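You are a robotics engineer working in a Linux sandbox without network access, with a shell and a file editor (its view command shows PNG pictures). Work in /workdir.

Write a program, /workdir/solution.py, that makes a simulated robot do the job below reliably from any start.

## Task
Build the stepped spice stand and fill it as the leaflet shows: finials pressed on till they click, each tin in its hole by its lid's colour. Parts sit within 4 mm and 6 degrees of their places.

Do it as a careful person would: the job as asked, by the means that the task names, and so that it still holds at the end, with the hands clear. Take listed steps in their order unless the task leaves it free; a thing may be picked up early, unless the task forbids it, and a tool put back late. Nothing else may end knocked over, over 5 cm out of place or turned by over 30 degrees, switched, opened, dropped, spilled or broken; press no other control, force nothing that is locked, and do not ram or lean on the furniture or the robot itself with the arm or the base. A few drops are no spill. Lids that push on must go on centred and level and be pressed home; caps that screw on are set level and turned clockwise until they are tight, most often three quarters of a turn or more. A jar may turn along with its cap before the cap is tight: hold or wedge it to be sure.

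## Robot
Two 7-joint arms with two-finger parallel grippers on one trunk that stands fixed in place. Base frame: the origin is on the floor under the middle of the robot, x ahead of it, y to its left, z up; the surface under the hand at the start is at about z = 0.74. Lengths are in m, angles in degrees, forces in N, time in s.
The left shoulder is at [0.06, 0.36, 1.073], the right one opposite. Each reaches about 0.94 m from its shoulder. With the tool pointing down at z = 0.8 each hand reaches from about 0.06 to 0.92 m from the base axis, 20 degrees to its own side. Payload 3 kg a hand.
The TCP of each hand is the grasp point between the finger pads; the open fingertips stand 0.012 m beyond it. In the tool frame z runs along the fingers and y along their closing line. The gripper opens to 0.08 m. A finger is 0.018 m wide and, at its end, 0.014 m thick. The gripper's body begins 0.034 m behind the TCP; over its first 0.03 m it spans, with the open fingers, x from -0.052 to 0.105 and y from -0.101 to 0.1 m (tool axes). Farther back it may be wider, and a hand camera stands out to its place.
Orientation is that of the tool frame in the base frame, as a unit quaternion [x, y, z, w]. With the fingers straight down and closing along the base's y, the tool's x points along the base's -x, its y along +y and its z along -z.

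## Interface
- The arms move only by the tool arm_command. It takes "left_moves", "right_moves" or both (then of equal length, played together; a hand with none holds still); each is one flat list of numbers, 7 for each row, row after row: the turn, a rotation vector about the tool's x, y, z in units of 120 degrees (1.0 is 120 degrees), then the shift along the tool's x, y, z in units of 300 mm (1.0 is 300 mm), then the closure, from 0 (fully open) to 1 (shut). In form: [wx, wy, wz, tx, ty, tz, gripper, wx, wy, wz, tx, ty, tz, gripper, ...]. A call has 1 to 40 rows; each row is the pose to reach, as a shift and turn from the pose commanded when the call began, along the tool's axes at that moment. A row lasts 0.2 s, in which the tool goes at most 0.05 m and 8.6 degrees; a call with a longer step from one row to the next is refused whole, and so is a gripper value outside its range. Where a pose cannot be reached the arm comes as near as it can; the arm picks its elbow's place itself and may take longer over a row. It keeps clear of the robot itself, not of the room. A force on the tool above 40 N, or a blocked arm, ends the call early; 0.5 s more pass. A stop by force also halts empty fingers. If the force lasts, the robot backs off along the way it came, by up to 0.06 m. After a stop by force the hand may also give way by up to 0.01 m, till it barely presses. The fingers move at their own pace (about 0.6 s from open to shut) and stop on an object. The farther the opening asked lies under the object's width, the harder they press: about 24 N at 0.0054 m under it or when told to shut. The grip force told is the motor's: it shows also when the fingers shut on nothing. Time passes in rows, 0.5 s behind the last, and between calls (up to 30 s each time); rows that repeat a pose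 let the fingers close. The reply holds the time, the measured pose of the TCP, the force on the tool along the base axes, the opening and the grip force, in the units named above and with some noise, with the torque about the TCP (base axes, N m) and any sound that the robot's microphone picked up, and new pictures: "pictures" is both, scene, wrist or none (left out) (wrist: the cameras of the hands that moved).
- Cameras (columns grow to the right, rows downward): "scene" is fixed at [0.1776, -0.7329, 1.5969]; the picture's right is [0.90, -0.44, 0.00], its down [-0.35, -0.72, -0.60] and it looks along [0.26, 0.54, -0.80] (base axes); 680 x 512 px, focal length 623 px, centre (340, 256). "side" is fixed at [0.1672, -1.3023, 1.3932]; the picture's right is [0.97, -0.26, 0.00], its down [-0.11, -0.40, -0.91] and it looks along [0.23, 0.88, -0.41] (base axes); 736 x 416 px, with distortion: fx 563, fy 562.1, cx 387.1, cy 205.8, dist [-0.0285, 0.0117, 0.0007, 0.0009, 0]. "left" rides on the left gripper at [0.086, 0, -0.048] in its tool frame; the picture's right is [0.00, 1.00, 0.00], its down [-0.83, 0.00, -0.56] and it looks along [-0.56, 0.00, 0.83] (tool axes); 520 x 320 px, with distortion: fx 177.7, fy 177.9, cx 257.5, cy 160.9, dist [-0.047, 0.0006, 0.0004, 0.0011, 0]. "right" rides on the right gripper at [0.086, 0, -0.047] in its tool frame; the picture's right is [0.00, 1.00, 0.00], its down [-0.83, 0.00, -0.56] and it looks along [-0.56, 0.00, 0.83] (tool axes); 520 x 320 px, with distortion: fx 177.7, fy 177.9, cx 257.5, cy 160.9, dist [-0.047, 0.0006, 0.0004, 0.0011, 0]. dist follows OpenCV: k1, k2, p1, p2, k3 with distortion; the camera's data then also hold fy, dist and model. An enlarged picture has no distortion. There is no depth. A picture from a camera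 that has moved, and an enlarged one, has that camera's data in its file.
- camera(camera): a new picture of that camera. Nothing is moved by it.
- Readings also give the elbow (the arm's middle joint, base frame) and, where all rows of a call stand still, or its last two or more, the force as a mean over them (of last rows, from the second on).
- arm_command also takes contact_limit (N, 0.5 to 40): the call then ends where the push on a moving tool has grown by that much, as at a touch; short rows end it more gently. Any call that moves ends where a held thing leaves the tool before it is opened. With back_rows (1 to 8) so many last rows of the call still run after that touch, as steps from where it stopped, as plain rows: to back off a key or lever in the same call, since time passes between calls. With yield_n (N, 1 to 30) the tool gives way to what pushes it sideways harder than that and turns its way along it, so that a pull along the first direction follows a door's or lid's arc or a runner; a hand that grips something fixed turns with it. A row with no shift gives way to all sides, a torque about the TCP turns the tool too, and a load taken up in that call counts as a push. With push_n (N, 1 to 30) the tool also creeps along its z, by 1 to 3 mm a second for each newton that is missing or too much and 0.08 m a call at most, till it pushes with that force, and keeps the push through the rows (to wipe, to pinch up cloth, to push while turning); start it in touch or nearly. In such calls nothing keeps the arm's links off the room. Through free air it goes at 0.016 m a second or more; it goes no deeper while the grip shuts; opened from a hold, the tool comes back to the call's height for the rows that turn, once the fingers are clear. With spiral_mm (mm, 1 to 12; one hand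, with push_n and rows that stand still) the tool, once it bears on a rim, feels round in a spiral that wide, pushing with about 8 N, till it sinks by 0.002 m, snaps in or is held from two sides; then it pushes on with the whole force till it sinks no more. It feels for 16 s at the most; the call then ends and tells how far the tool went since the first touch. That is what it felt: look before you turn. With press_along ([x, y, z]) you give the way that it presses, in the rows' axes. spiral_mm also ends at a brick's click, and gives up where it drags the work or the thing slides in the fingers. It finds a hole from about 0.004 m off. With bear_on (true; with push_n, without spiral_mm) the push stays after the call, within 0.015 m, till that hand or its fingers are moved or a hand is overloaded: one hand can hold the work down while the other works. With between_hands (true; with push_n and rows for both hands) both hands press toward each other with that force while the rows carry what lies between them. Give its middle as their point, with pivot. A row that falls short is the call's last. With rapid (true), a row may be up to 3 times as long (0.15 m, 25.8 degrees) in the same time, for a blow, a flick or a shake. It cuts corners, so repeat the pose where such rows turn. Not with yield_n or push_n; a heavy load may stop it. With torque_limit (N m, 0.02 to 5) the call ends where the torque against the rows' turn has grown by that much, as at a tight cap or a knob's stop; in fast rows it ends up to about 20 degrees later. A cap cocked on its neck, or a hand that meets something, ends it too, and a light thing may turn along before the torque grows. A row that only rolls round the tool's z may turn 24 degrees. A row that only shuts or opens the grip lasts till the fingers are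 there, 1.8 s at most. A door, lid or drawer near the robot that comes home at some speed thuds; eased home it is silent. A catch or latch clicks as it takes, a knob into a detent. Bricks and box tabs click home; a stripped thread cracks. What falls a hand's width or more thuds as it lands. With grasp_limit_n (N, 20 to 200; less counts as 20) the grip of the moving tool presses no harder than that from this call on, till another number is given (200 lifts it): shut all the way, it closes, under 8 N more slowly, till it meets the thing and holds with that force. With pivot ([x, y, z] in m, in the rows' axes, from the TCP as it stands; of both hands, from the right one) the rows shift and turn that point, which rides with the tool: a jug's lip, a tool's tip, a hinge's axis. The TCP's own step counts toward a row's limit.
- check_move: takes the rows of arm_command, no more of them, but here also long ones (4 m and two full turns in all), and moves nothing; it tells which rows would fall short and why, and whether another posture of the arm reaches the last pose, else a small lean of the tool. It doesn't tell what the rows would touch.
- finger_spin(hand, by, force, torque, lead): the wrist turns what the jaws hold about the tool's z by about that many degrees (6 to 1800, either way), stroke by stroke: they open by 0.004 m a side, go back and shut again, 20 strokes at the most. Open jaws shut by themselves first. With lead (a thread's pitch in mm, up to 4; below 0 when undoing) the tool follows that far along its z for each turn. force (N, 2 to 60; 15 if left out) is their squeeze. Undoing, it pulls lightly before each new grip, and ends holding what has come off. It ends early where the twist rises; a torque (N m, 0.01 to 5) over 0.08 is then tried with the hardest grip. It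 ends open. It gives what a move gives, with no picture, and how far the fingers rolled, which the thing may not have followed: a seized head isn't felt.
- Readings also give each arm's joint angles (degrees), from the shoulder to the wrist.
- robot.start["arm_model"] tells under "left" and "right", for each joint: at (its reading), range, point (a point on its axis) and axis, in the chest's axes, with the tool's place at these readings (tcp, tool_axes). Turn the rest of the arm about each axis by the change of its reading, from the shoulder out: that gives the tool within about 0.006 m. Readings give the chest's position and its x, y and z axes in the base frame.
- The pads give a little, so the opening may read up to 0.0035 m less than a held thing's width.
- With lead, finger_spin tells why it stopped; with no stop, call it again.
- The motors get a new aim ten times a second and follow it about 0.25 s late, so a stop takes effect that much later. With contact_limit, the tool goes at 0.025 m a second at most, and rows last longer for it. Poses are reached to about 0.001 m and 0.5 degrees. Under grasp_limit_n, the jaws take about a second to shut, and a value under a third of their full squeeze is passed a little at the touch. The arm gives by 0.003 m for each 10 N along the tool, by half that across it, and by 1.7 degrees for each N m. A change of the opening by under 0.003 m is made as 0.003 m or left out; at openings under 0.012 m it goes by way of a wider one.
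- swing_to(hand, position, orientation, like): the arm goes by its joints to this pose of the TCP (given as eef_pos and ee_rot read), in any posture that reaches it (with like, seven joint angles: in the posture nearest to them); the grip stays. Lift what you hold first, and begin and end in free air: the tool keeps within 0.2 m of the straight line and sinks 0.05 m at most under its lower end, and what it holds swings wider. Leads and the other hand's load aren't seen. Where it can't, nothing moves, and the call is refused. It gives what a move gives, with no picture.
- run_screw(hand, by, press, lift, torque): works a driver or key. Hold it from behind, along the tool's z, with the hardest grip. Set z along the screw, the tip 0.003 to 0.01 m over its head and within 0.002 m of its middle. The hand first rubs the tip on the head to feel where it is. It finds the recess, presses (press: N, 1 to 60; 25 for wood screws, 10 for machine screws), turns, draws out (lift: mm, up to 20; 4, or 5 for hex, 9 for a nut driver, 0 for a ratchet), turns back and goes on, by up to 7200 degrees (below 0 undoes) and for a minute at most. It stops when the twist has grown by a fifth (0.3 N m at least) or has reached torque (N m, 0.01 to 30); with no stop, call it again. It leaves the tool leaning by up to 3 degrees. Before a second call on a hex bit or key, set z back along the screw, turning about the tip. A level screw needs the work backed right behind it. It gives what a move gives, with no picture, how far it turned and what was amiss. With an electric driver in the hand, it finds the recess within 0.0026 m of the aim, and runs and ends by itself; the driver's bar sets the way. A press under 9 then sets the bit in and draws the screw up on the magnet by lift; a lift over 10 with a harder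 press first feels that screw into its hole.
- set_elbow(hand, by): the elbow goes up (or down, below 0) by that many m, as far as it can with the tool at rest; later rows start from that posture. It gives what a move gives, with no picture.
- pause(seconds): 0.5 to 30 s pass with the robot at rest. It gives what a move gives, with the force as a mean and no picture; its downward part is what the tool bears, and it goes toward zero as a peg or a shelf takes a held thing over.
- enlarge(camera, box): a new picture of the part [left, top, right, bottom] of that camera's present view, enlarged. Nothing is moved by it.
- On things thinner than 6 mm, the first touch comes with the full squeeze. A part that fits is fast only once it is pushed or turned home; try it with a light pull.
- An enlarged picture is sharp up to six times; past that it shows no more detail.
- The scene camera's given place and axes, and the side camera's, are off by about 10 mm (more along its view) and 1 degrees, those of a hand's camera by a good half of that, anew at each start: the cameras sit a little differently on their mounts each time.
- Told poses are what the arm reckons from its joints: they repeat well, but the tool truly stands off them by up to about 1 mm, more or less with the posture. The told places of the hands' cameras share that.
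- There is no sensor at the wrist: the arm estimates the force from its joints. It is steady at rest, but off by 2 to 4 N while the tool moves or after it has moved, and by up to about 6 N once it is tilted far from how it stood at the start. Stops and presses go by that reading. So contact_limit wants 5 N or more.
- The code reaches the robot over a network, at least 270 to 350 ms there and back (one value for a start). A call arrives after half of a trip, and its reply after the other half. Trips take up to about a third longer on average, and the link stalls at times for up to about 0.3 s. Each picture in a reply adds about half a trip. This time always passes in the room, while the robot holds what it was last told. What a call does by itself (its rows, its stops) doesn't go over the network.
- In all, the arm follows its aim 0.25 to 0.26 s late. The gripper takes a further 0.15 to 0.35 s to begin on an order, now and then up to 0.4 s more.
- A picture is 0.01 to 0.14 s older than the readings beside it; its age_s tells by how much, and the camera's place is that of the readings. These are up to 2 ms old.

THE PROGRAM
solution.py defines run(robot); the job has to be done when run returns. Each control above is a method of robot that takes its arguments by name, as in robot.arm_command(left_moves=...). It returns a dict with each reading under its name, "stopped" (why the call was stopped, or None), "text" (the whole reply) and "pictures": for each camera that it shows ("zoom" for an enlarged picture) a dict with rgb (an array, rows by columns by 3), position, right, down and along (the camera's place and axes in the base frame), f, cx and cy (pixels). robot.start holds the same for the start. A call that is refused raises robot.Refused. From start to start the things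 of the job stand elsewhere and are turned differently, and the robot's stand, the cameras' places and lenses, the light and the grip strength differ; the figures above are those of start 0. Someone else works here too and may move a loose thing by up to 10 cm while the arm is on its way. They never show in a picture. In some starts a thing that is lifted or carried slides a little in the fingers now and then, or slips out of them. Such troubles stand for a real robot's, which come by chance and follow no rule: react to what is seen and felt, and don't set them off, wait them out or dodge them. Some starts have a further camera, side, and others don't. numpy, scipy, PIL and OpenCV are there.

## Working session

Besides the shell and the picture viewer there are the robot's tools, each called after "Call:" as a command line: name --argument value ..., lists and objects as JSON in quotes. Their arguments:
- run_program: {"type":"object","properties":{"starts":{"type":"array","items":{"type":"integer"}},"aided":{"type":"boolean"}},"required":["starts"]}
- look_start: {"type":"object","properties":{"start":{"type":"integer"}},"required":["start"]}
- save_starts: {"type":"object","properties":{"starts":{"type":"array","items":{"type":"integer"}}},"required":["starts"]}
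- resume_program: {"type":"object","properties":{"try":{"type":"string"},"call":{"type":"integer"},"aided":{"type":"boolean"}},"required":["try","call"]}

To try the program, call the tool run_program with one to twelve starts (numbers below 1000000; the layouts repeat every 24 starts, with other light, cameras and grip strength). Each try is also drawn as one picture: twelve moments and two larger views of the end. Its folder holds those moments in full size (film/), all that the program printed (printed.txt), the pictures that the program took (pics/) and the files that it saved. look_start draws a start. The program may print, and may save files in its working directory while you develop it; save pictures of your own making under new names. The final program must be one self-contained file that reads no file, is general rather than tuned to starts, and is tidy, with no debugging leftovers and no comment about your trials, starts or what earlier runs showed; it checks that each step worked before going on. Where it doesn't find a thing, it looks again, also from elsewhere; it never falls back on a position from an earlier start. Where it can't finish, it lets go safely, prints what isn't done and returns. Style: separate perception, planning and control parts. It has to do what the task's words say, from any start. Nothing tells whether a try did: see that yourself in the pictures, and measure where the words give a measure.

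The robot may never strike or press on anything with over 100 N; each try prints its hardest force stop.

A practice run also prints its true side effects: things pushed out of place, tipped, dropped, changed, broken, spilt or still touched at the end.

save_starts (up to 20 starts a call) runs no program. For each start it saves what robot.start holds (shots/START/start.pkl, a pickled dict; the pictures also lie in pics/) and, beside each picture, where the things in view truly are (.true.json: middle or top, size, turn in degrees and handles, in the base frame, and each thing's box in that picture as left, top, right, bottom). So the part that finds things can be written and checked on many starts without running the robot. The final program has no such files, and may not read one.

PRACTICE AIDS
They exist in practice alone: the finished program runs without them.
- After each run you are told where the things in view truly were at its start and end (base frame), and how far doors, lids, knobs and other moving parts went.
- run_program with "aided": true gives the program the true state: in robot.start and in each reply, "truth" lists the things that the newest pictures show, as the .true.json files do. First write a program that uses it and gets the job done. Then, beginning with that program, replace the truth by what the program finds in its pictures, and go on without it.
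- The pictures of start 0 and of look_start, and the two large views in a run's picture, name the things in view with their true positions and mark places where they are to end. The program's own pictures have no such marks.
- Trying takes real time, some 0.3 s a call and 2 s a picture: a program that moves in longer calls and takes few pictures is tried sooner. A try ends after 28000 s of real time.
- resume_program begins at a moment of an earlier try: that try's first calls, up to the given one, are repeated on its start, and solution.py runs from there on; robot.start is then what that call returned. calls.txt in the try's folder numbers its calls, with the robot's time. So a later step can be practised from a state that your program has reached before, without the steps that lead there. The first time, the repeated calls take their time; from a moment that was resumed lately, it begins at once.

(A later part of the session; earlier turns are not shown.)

```bash
cd /workdir/dev; ./build.sh; cat src/50_control.py; cat src/40_planning.py
```

```text
2119 ../solution.py


# ======================================================================================
# Control: one hand and its camera
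# ======================================================================================

class Trouble(Exception):
    """A step did not work; `place` is where to look for what went wrong."""

    def __init__(self, text, place=None):
        super().__init__(text)
        self.place = place


@dataclass
class Load:
    """A held thing, its pose in the tool frame, its width between the pads, and the pose it was taken from.

    clung: how often it has stayed on a finger when the hand opened.
    """
    thing: Thing
    pose: np.ndarray
    width: float
    origin: np.ndarray
    clung: int = 0


class Aim:
    """The pose last commanded, from which all moves count.

    No reading tells it and every landing scatters round it, so a Kalman filter estimates it from the landings.
    """
    SCATTER = np.diag(1 / stiffness((0.4, 0.4, 0.5, 0.25, 0.25, 0.25)))

    def __init__(self, pose):
        self.pose, self.doubt = pose, 9 * self.SCATTER

    def move_to(self, pose):
        carry = np.eye(6)
        carry[:3, 3:] = np.cross(place_of(pose) - place_of(self.pose), np.eye(3))
        self.pose, self.doubt = pose, carry @ self.doubt @ carry.T + 0.03 * self.SCATTER

    def learn(self, landing):
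        miss = np.r_[place_of(landing) - place_of(self.pose), np.radians(turn_vector(landing @ inverse(self.pose)))]
        gain = self.doubt @ np.linalg.inv(self.doubt + self.SCATTER)
        step = small_motion(gain @ miss)
        self.pose = frame(place_of(self.pose) + place_of(step), step[:3, :3] @ self.pose[:3, :3])
        self.doubt = self.doubt - gain @ self.doubt


class Hand:
    """One arm with its gripper and camera."""

    FULL_OPENING, ROWS = 0.08, 20

    def __init__(self, robot, name):
        self.robot, self.name, self.arm = robot, name, Arm(name, robot.start["chest position"])
        self.load, self.closure, self.clicked = None, 0.0, False
        self.read(robot.start)
        self.posture = [float(angle) for angle in robot.start[f"{name}_joint angles"]]
        self.aim, self.lens = Aim(self.pose), robot.start["pictures"][name]
        self.eye = Eye(inverse(self.pose) @ camera_pose(self.lens))

    def read(self, reply):
        self.pose = frame(reply[f"{self.name}_eef_pos"], Rotation.from_quat(reply[f"{self.name}_ee_rot"]).as_matrix())
        self.opening = reply[f"{self.name}_gripper_width"]
        if self.load:
            self.load.thing.pose = self.pose @ self.load.pose

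    def poses_along(self, corners, stride, twist):
        """Poses from the aim along straight lines between the corners, in steps no longer than these."""
        poses = [self.aim.pose]
        for corner in corners:
            poses += self.arm.way(poses[-1], corner, stride, twist)
        return poses[1:]

    def moves(self, poses):
        """The poses as the robot takes them: as rows that count from the aim, and may turn past half a circle."""
        rows, spin = [], np.zeros(3)
        for step in (inverse(self.aim.pose) @ pose for pose in poses):
            short = turn_vector(step)
            spin = min(short, short - 360 * unit(short), key=lambda vector: norm(vector - spin))
            rows += [*spin / 120, *place_of(step) / 0.3, self.closure]
        return {f"{self.name}_moves": [float(number) for number in rows]}

    def reaches(self, corners):
        """Whether the arm would get round the corners from its present posture; nothing moves."""
        try:
            return "fall short" not in self.robot.check_move(**self.moves(self.poses_along(corners, 0.2, 35)))["text"]
        except self.robot.Refused:  # too long to be checked
            return True

    def follow(self, poses, **options):
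        """Pass through the poses, a row each. Returns the last reply; it tells if the way was cut short."""
        for first in range(0, len(poses), self.ROWS):
            part = poses[first:first + self.ROWS]
            try:
                reply = self.robot.arm_command(**self.moves(part), **options)
            except self.robot.Refused as refusal:
                raise Trouble(f"a move was refused: {refusal}", place_of(self.pose)) from refusal
            self.read(reply)
            self.clicked |= any(sound in str(reply.get("heard", "")) for sound in ("snap", "click"))
            self.aim.move_to(part[-1])
            distance, angle = pose_gap(self.pose, part[-1])
            if reply["stopped"] or "push_n" in options or distance > 8 * MM or angle > 4:
                self.aim = Aim(self.pose)
                break
        if self.load and self.opening < self.load.width - 6 * MM:
            raise Trouble(f"the {self.load.thing.name} slipped out of the fingers", self.load.thing.middle)
        return reply

    def travel(self, corners, stride=45 * MM):
        """Move through free air, along straight lines between the corners."""
        poses = self.poses_along(corners, min(stride, 35 * MM) if self.load else stride, 8)
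        stopped = self.follow(poses + poses[-1:])["stopped"]
        distance, angle = pose_gap(self.pose, corners[-1])
        if stopped:
            raise Trouble(f"the {self.name} hand was stopped: {stopped}", place_of(self.pose))
        if distance > 8 * MM or angle > 4:
            self.untangle()
            raise Trouble(f"the {self.name} arm fell short", place_of(corners[-1]))
        self.aim.learn(self.pose)

    def untangle(self):
        """Lift the hand as far as it goes, and swing the arm by its joints into a posture like its first."""
        for _ in range(5):
            self.follow([shift(z=min(30 * MM, 1.1 - self.pose[2, 3])) @ self.pose])
        goal = self.arm.at_ease
        with suppress(self.robot.Refused):
            self.read(self.robot.swing_to(hand=self.name, position=place_of(goal).tolist(), like=self.posture,
                                          orientation=Rotation.from_matrix(goal[:3, :3]).as_quat().tolist()))
        self.aim = Aim(self.pose)

    def creep(self, corners, stride, limit):
        """Move slowly along straight lines between the corners, and stop at a push of `limit`."""
        return self.follow(self.poses_along(corners, stride, 2), contact_limit=limit)

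    def feel_in(self):
        """Push lightly and, if the held part doesn't sink, feel round for the hole that it has just missed."""
        height = self.pose[2, 3]
        way = {"press_along": (-self.aim.pose[2, :3]).tolist()} if lean_of(self.pose @ FINGERS_DOWN) > 10 else {}
        self.follow([self.aim.pose] * 4, push_n=8, **way)
        if self.pose[2, 3] > height - 3 * MM:
            self.follow([self.aim.pose] * 3, push_n=9, spiral_mm=3, **way)

    def set_opening(self, width):
        self.closure = float(np.clip(1 - width / self.FULL_OPENING, 0, 1))
        self.follow([self.aim.pose] * 2)

    def grip(self, load):
        """Shut the fingers, and tell whether they have the thing between them."""
        self.set_opening(0.0)
        self.load = load if -5 * MM < self.opening - load.width < 3 * MM else None
        return self.load is load

    def carried_off(self, load):
        """Whether a thing that was let go has come along on a finger; if so, it is gripped again."""
        return self.grip(replace(load, clung=load.clung + 1))

    def look(self, points):
        """An enlarged picture of the part of the camera's view in which the points lie."""
        local = transform(inverse(self.pose @ self.eye.mount @ self.eye.correction), points)
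        slopes = local[:, :2] / np.maximum(local[:, 2:], 0.01)
        r = np.minimum(norm(slopes), 2.2)[:, None]
        k1, k2 = self.lens["dist"][:2]
        bent = unit(slopes) * r * (1 + k1 * r ** 2 + k2 * r ** 4)
        pixels = bent * self.lens["f"] + (self.lens["cx"], self.lens["cy"])
        size = np.array(self.lens["rgb"].shape[1::-1])
        low = np.clip(pixels.min(axis=0), 0, size - 20)
        high = np.clip(pixels.max(axis=0), low + 20, size)
        picture = self.robot.enlarge(camera=self.name, box=[int(n) for n in (*low, *high)])["pictures"]["zoom"]
        view = View(picture, self.eye, self.opening)
        if self.load:
            self.load.thing.pose = view.tool @ self.load.pose
        return view

    def stance_to_see(self, camera, heading, tilt):
        """The tool pose that puts the camera at a point, or as near to it as the arm reaches."""
        pose = tool_pose((0, 0, 0), heading, tilt)
        pose = frame(camera - place_of(pose @ self.eye.mount)) @ pose
        while self.arm.stretch(pose) > 0.68:
            pose = shift(*0.01 * unit(self.arm.shoulder - place_of(pose))[:2]) @ pose
        return pose


# ======================================================================================
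# Planning: the stand's places, grips, clearance and routes
# ======================================================================================

@dataclass(eq=False)
class Seat:
    """A part's place in the stand.

    entry: how far above that place the part meets its guide; fall: how far above it the part may be let go;
    guides: the seats whose parts guide it, each with the point where; thing: the part, once it sits there.
    """
    name: str
    shape: Shape
    point: tuple
    entry: float
    fall: float = 0.0
    guides: tuple = ()
    colour: str = ""
    thing: Thing = None

    @property
    def pose(self):
        return frame(np.array(self.point) * MM)

    @property
    def guided(self):
        return bool(self.guides) and all(seat.thing for seat, _ in self.guides)

    def goal(self, plinth):
        """Where the part has to go, by the poses in which its guides truly stand."""
        if not self.guided:
            return plinth.pose @ self.pose
        planned = np.array([point for _, point in self.guides]) * MM
        found = np.array([transform(inverse(plinth.pose) @ seat.facing(plinth) @ inverse(seat.pose), point)
                          for (seat, _), point in zip(self.guides, planned)])
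        skew = wrap(bearing(found[-1] - found[0]) - bearing(planned[-1] - planned[0]))
        return plinth.pose @ self.pose @ shift(*(found - planned).mean(axis=0)[:2]) @ turn(z=skew)

    def suits(self, thing):
        return thing.shape is self.shape and thing.colour == self.colour

    def holds(self, thing, plinth):
        """Whether a part sits here. A tin may seem farther off, as it is either in its hole or far from it."""
        goal = self.goal(plinth)
        distance, angle = pose_gap(nearest_alike(thing.pose, self.shape, goal), goal)
        return distance < (6 if self.shape is TIN else 3) * MM and angle < 4

    def facing(self, plinth):
        """The seated part's pose, of all that look alike the one that faces as the plinth does."""
        return nearest_alike(self.thing.pose, self.shape, plinth.pose)


def nearest_alike(pose, shape, model):
    """`pose`, turned about its own z as near to `model` as the shape's symmetry allows."""
    twist = heading_of(inverse(pose) @ model)
    return pose @ turn(z=twist - wrap(twist, shape.period) if shape.period else twist)


def stand_seats(colours):
    """All places in the leaflet's order; `colours` are the lids' of the back row and then of the front row."""
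    ends = {"left": SLOT_Y, "right": -SLOT_Y}
    rows = {"front": (-ROW_X, SLOT_FLOOR + LOW_STEP), "back": (ROW_X, SLOT_FLOOR + HIGH_STEP)}
    floors = {"front": PLINTH_TOP, "back": PLINTH_TOP + RISER_HEIGHT}
    slot_depth, pin_left = (PLINTH_TOP - SLOT_FLOOR) * MM, (SIDE_PIN - RAIL_HEIGHT) * MM
    sides = {end: Seat(f"{end} side", SIDE, (0, y, SLOT_FLOOR), slot_depth) for end, y in ends.items()}
    riser = Seat("riser", RISER, (ROW_X, 0, PLINTH_TOP), RISER_PIN * MM)
    rails, finials, tins = {}, [], []
    for row, (x, z) in rows.items():
        pins = {end: (sides[end], (x, y, z + SIDE_PIN)) for end, y in ends.items()}
        rails[row] = Seat(f"{row} rail", RAIL, (x, 0, z), SIDE_PIN * MM, 6 * MM, tuple(pins.values()))
        finials += [Seat(f"{row} {end} finial", FINIAL, (x, y, z + RAIL_HEIGHT), pin_left, guides=(pins[end],))
                    for end, y in ends.items()]
    for (row, y), colour in zip(product(("back", "front"), HOLE_YS), colours):
        x, z = rows[row]
        hole, depth = (rails[row], (x, y, z + RAIL_HEIGHT)), (z + RAIL_HEIGHT - floors[row]) * MM
        tins.append(Seat(f"{colour} tin", TIN, (x, y, floors[row]), depth, 12 * MM, (hole,), colour))
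    return [*sides.values(), riser, *rails.values(), *finials, *tins]


@dataclass(eq=False)
class Grip:
    """The tool's pose in a thing's frame, the width between the pads, and how wide they open to come and go."""
    pose: np.ndarray
    width: float
    wide: float
    cost: float

    @property
    def leans(self):
        return lean_of(self.pose @ FINGERS_DOWN) > 1

    @classmethod
    def at(cls, point, heading, width, gap, cost=0.0, tilt=0.0, roll=0.0):
        pose = frame(np.array(point) * MM) @ turn(x=roll) @ tool_pose((0, 0, 0), heading, tilt)
        return cls(pose, width * MM, (width + 2 * gap) * MM, cost)


BOTH = (1, -1)
GRIPS = {
    SIDE: [
        # from above, by the high step's faces or by its ends
        Grip.at((12, 0, 66), 0, 16, 6), Grip.at((12, 0, 66), 180, 16, 6, 1),
        *(Grip.at((31, 0, 66), 90 * way, 62, 6, 3) for way in BOTH),
        # at a slant, to stand it up when it lies
        *(Grip.at((31, -10 * way, 58), 90 * way, 62, 6, 2, -45) for way in BOTH),
        # across the high or the low step, to shift it as it lies
        *(Grip.at((31, -6 * way, 54), 90 * way * flip, 62, 6, 2, -90 * flip) for way in BOTH for flip in BOTH),
        *(Grip.at((x, -6 * way, 21), heading, 42, 6, 3, 0, 90 * way)
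          for x in (-13, -49) for way in BOTH for heading in (0, 180)),
    ],
    RISER: [
        # across its middle or, when it has fallen, wherever there is room
        Grip.at((0, 0, 23), 90, 56, 7),
        *(Grip.at((0, y, 29), 90, 56, 6, 2 + abs(y) / 15, tilt)
          for y in (-60, -30, 0, 30, 60) for tilt in (-35, -10, 10, 35)),
    ],
    # through two of its holes
    RAIL: [Grip.at((0, y, 14.2), 0, 66, 6, abs(y) / 25) for y in (0, -51, 51)],
    FINIAL: [
        # by its ball: from above, at a slant, or as it lies
        Grip.at((0, 0, FINIAL_BALL + 3), 0, 18.9, 6), Grip.at((-6.5, 0, FINIAL_BALL + 3), 0, 18.9, 6, 2, -45),
        *(Grip.at((0, 0, FINIAL_BALL + 4), 0, 18.9, 6, 3, tilt) for tilt in (-25, 30)),
        *(Grip.at((-4 * flip, 0, FINIAL_BALL), 0, 18.9, 5, 2, -90 * flip) for flip in BOTH),
    ],
    TIN: [
        # from above, at a slant to stand it up, or as it lies
        *(Grip.at((0, 0, z), 0, 36.6, 6, cost) for z, cost in ((64, 0), (70, 0.3), (77, 0.8))),
        *(Grip.at((x, 0, 65), 0, 36.6, 6, 2 - x / 9, -45) for x in (0, -9)),
        *(Grip.at((-6.5 * flip, 0, z), 0, 36.6, 5, 2 + abs(z - 40) / 30, -90 * flip)
          for z in (40, 14, 66, 4, 76) for flip in BOTH),
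< truncated lines 317-339 >
...se):
        """The forearm's end as it lies if the elbow stands straight up; the true one may be some 3 cm off."""
        fingers = pose[:3, 2]
        behind = place_of(pose) - WRIST_BACK * fingers - self.shoulder
        back = -unit(behind * (1, 1, 0))
        for _ in range(3):
            wrist = behind + WRIST_ASIDE * unit(back - (back @ fingers) * fingers)
            span = norm(wrist)
            corner = (FOREARM_LENGTH ** 2 + span ** 2 - UPPER_ARM_LENGTH ** 2) / (2 * FOREARM_LENGTH * span)
            slope = np.arccos(np.clip(corner, -1, 1)) - np.arcsin(wrist[2] / span) + np.radians(FOREARM_KINK)
            back = np.sin(slope) * UP - np.cos(slope) * unit(wrist * (1, 1, 0))
        axis = self.side * unit(np.cross(back, fingers))
        return Thing(FOREARM, frame(self.shoulder + wrist, np.column_stack([back, np.cross(axis, back), axis])))

    def winding(self, pose):
        """How far the last joint stands from the middle of its range."""
        return wrap(heading_of(pose @ FINGERS_DOWN) - bearing(place_of(pose) - self.shoulder) + 45 * self.side)

    def effort(self, pose):
        """How awkward a pose is; infinite if it is out of reach. A leaning wrist takes over some of the winding."""
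        lean = angle_between(pose[:3, 2], -UP)
        if lean > 52 or any(np.less(pose_gap(pose, other), (0.04, 25)).all() for other in self.shunned):
            return np.inf
        winding, far, near = abs(self.winding(pose)), self.stretch(pose), self.stretch(shift(z=45 * MM) @ pose)
        if far > 0.70 or near < 0.18 or winding > 140 + 0.6 * lean:
            return np.inf
        return (winding / 130) ** 2 + max(0.0, far - 0.66, 0.217 - near) / 0.02 + 8 * abs(pose[2, 1])

    def way(self, start, end, stride, twist):
        """Poses from start to end in steps no longer than these, never through the stop of the last joint."""
        def numbers(pose):
            heading = self.winding(pose) + bearing(place_of(pose) - self.shoulder) - 45 * self.side
            return np.r_[place_of(pose), turn_vector(swing(UP, -pose[:3, 2]))[:2], heading]

        a, b = numbers(start), numbers(end)
        lean = np.radians(max(norm(a[3:5]), norm(b[3:5])))
        angle = norm((b - a)[3:]) * np.sqrt(1 + np.sin(lean / 2))  # leaning and turning add up
        count = 1 + int(max(norm((b - a)[:3]) / stride, angle / twist))
        return [frame(n[:3]) @ turn(n[3], n[4]) @ turn(z=n[5]) @ FINGERS_DOWN for n in np.linspace(a, b, count + 1)[1:]]


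class Clearance:
    """How far a hand, and what it carries, stays from the things and the ground."""

    SAG = 12 * MM  # room under a load, in case it slides in the fingers
    AMPLE = 80 * MM  # room round the forearm, whose place is known only roughly
    OVER_STAND = (0.1, 0.185)  # half the area in which a round thing, if it fell, would bounce off the stand

    def __init__(self, scene, *apart):
        clouds = (thing.surface for thing in scene.others(*apart))
        self.scene, self.clouds = scene, [(cloud, cloud.min(axis=0), cloud.max(axis=0)) for cloud in clouds]

    def from_things(self, body, within=13 * MM):
        corners = transform(body.pose, body.shape.box_corners)
        low, high = corners.min(axis=0) - within, corners.max(axis=0) + within
        clouds = [cloud[cloud[:, 2] > low[2]] for cloud, start, end in self.clouds
                  if (start < high).all() and (end > low).all()]
        local = transform(inverse(body.pose), np.vstack([np.empty((0, 3))] + clouds))
        near = local[((local > body.shape.low - within) & (local < body.shape.high + within)).all(axis=1)]
        return body.shape.distance(near).min(initial=within)

    def from_ground(self, body):
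        corners = transform(body.pose, body.shape.box_corners)
        on_mat = self.scene.inside_mat(corners) > -5 * MM if self.scene.mat else True
        return (corners[:, 2] - np.where(on_mat, MAT_Z, TABLE_Z)).min()

    def from_forearm(self, arm, tool):
        """Room round the forearm, up to what is ample. Only with a leaning hand does it come down among the things."""
        return self.from_things(arm.forearm(tool), self.AMPLE) if lean_of(tool @ FINGERS_DOWN) > 10 else self.AMPLE

    def cost(self, arm, tool, opening):
        """What speaks against the hand standing there; infinite if it can't."""
        hand, effort = gripper(tool, opening), arm.effort(tool)
        if effort == np.inf or self.from_ground(hand) < -MM or (gap := self.from_things(hand)) < 1.2 * MM:
            return np.inf
        room = self.from_forearm(arm, tool) / self.AMPLE
        return effort + 3 * max(0.0, 1 - gap / (8 * MM)) ** 2 + 6 * (1 - room) ** 2 if room > 0.5 else np.inf

    def bypass(self, arm, start, end):
        """Stops on a way round the stand and at it from behind, if that keeps a load from over the stand for longer."""
        def risk(stops):
            above = (abs(np.linspace(stops[:-1], stops[1:], 30)) < self.OVER_STAND).all(axis=-1).mean(axis=0)
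            return norm(np.diff(stops, axis=0)) @ (1 + 4 * above)

        plinth, straight = self.scene.stand[0].pose, arm.way(start, end, 15 * MM, 8)
        a, b = transform(inverse(plinth), [place_of(start), place_of(end)])[:, :2]
        x, y = np.add(self.OVER_STAND, 30 * MM)
        stops = np.array(min([a, b], [a, (x, b[1]), b], [a, (x, np.clip(a[1], -y, y)), (x, b[1]), b], key=risk))
        along, height = np.cumsum(norm(np.diff(stops, axis=0))), min(start[2, 3], end[2, 3])
        turns = [straight[int(len(straight) * done / along[-1])][:3, :3] for done in along[:len(stops) - 2]]
        poses = [frame((*transform(plinth, (*stop, 0))[:2], height), axes) for stop, axes in zip(stops[1:], turns)]
        return poses if all(arm.effort(shift(z=0.97 - height) @ pose) < 3 for pose in poses) else []

    def route(self, arm, start, end, opening, load=None):
        """Corners of a way from start to end: up, across at the lowest height that is free, and down."""
        def blocked(tool):
            bodies = [gripper(tool, opening)]
            if load:
                bodies += [Thing(load.thing.shape, shift(z=-sag) @ tool @ load.pose) for sag in (0, self.SAG)]
            gap = min(min(self.from_things(body), self.from_ground(body)) for body in bodies)
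            return gap < 12 * MM or self.from_forearm(arm, tool) < 0.7 * self.AMPLE

        stops = self.bypass(arm, start, end) if load and load.thing.shape.period == 0 else []
        if not stops and not any(map(blocked, [start] + arm.way(start, end, 15 * MM, 8))):
            return [end]
        height, corners = min(start[2, 3], end[2, 3]), []
        for leg in pairwise([start, *stops, end]):
            for pose in [leg[0]] + arm.way(*leg, 15 * MM, 8):
                while height < 1.12 and blocked(shift(z=height - pose[2, 3]) @ pose):
                    height += 6 * MM
            corners += [shift(z=max(0.0, height - pose[2, 3])) @ pose for pose in leg]
        return corners + [end]


def backed_off(tool, thing, distance):
    """The tool drawn back from a thing: square to its upper face or, if it is round, to the closing line."""
    axes = np.vstack([thing.pose[:3, :3].T, -thing.pose[:3, :3].T])
    way = axes[np.argmax(axes[:, 2])] if thing.shape.period else unit(UP - tool[2, 1] * tool[:3, 1])
    return shift(*distance * way) @ tool


@cache
def alike_turns(shape):
    return [turn(z=angle) for angle in range(0, 360, shape.period or 15)]


def best_stance(clearance, arm, pose, shape, hold, opening, fall=0.0):
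    """The cheapest tool pose, with its cost, that holds a thing as `hold` at `pose` or at most `fall` above it."""
    tools = [pose @ spin @ hold for spin in alike_turns(shape)]
    efforts, best = [arm.effort(tool) for tool in tools], (np.inf, tools[0])
    for k, rise in product(np.argsort(efforts), np.arange(0, fall + 0.1 * MM, 2 * MM)):
        if efforts[k] + rise / (5 * MM) < best[0] - 0.05:
            tool = shift(z=rise) @ tools[k]
            best = min(best, (clearance.cost(arm, tool, opening) + rise / (5 * MM), tool), key=lambda option: option[0])
    return best


@dataclass
class Transfer:
    """How an arm takes a thing, and where its tool stands to set it down."""
    cost: float
    arm: Arm
    thing: Thing
    grip: Grip
    take: np.ndarray
    leave: np.ndarray


def cheapest(plans):
    return min((plan for plan in plans if plan and plan.cost < np.inf), key=lambda plan: plan.cost, default=None)


class Planner:
    """Plans for one loose thing; `qualms` tells what speaks against an arm and a grip."""

    def __init__(self, scene, arms, thing, qualms, *gone):
        self.scene, self.arms, self.thing, self.qualms = scene, arms, thing, qualms
        self.clearance, self.grips = Clearance(scene, thing, *gone), GRIPS[thing.shape]
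        self.leaning = [grip for grip in self.grips if grip.leans]
        # Only a finial is seated by a leaning hand: it is too low to be stood up on the mat first.
        self.seating = [grip for grip in self.grips if thing.shape is FINIAL or not grip.leans]

    def take(self, arm, grip, pose):
        return best_stance(self.clearance, arm, pose, self.thing.shape, grip.pose, grip.wide)

    def leave(self, arm, grip, pose, fall=0.0):
        return best_stance(self.clearance, arm, pose, self.thing.shape, grip.pose, grip.width + 2 * RELEASE_GAP, fall)

    def transfer(self, goals, grips, fall=0.0):
        """The best way to bring the thing to one of the goals in one of the grips, or None."""
        best = None
        for arm, grip in product(self.arms, grips):
            base = grip.cost + self.qualms(arm, grip)
            if best is None or base < best.cost:
                cost, take = self.take(arm, grip, self.thing.pose)
                for goal in goals:
                    so_far = base + cost + arm.stretch(take) + 3 * norm(place_of(goal) - place_of(self.thing.pose))
                    if so_far < (best.cost if best else np.inf):
                        more, leave = self.leave(arm, grip, goal, fall)
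                        best = cheapest([best, Transfer(so_far + more, arm, self.thing, grip, take, leave)])
        return best

    def to_seat(self, seat):
        return self.transfer([seat.goal(self.scene.stand[0])], self.seating, seat.fall)

    def detour(self, seat):
        """The best way to a free spot from which the thing can go on: standing if may be, else lying the right way."""
        def able(grips, goals, fall=0.0):
            return [(arm, grip) for arm, grip in product(self.arms, grips)
                    if any(self.leave(arm, grip, goal, fall)[0] < np.inf for goal in goals)]

        def handy(rest, ways):
            spots = (spot for spot in self.free_spots(rest) if any(self.take(*way, spot)[0] < 5 for way in ways))
            return list(islice(spots, 25))

        onward = able(self.seating, [seat.goal(self.scene.stand[0])], seat.fall)
        standing = handy(0, onward)
        if (plan := self.transfer(standing, self.grips)) or not self.leaning:
            return plan
        onward += able(self.leaning, standing)
        lying = [rest for rest, (pose, _) in enumerate(RESTS[seat.shape]) if abs(lean_of(pose) - 90) < 5]
        return self.transfer([spot for rest in lying for spot in handy(rest, onward)], self.leaning)

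    def aside(self):
        """The best way to any free spot, upright."""
        return self.transfer(self.free_spots(0), self.seating)

    def hemmed_in_by(self, other):
        """Whether the thing could be gripped if another one near it weren't there."""
        if other is self.thing or other.distance(self.thing.surface).min() > 30 * MM:
            return False
        freed = Planner(self.scene, self.arms, self.thing, self.qualms, other)
        return any(freed.take(arm, grip, self.thing.pose)[0] < np.inf for arm, grip in product(self.arms, self.grips))

    def free_spots(self, rest):
        """Poses in which the thing could rest on the mat or the plinth: many near where it is, fewer farther off."""
        scene, shape, plinth, spots = self.scene, self.thing.shape, self.scene.stand[0], []
        points = np.vstack([other.surface[::2] for other in scene.others(self.thing)])
        floors = [(scene.mat.pose, scene.mat.shape.high[:2])] if scene.mat else []
        floors.append((plinth.pose @ shift(z=PLINTH_TOP * MM), (0.075, 0.125)))
        for floor, half in floors:
            local = transform(inverse(floor), points)
            taken = KDTree(local[local[:, 2] > 4 * MM, :2])
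            grid = np.array(list(product(*(spaced(-h, h, 20 * MM) for h in half))))
            for heading in range(0, 360, 45 if rest or shape.period else 360):
                pose = turn(z=heading) @ stencil(shape, rest)[0]
                feet = grid[:, None] + transform(pose, shape.surface[::1 + len(shape.surface) // 80])[:, :2]
                free = (abs(feet) < half).all(axis=(1, 2)) & (taken.query(feet)[0].min(axis=1) > 14 * MM)
                spots += [floor @ shift(x, y) @ pose for x, y in grid[free]]
        spots.sort(key=lambda spot: norm(place_of(spot) - self.thing.middle))
        ranks = {len(spots) * k ** 2 // 90 ** 2 for k in range(90)}
        return [spot for rank, spot in enumerate(spots) if rank in ranks]

    def topple(self):
        """The best way to tip the riser from its narrow side so far that it falls flat, if may be to the free side."""
        def tipped(axis, angle):
            edge = thing.middle - RISER.high[0] * UP + RISER.middle[2] * np.cross(axis, UP)
            return Thing(RISER, frame(edge) @ turn(*angle * axis) @ frame(-edge) @ thing.pose)

        thing = self.thing
        if thing.shape is not RISER or lean_of(thing.pose) < 75:
            return None
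        axes = sorted(np.outer(BOTH, thing.pose[:3, 1]), key=lambda axis: -self.clearance.from_things(tipped(axis, 90)))
        return next(filter(None, (self.transfer([tipped(axis, 40).pose], TOPPLING_GRIPS) for axis in axes)), None)

    def roll(self):
        """The best way to roll a lying round thing a little towards the free side, under the shut fingertips."""
        thing, clearance, plans = self.thing, self.clearance, []
        if thing.shape.period or lean_of(thing.pose) < 75 or thing.lies_over(self.scene.stand[0]):
            return None
        across, top = unit(np.cross(thing.pose[:3, 2], UP)), thing.middle + thing.shape.high[0] * UP
        stroke = max((shift(*side * ROLL_STROKE * across) for side in BOTH),
                     key=lambda move: clearance.from_things(Thing(thing.shape, move @ thing.pose), 0.12))
        for arm, heading, tilt in product(self.arms, range(0, 360, 30), (0, -12, 12, -25, 25)):
            touch = tool_pose(top, heading, tilt) @ shift(z=-FINGERTIPS)
            cost = sum(clearance.cost(arm, tool, 0.0) for tool in (touch, stroke @ touch))
            cost += abs(tilt) / 10 + abs(touch[:3, 0] @ across)
            plans.append(Transfer(cost, arm, thing, None, touch, stroke @ touch))
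        return cheapest(plans)
```

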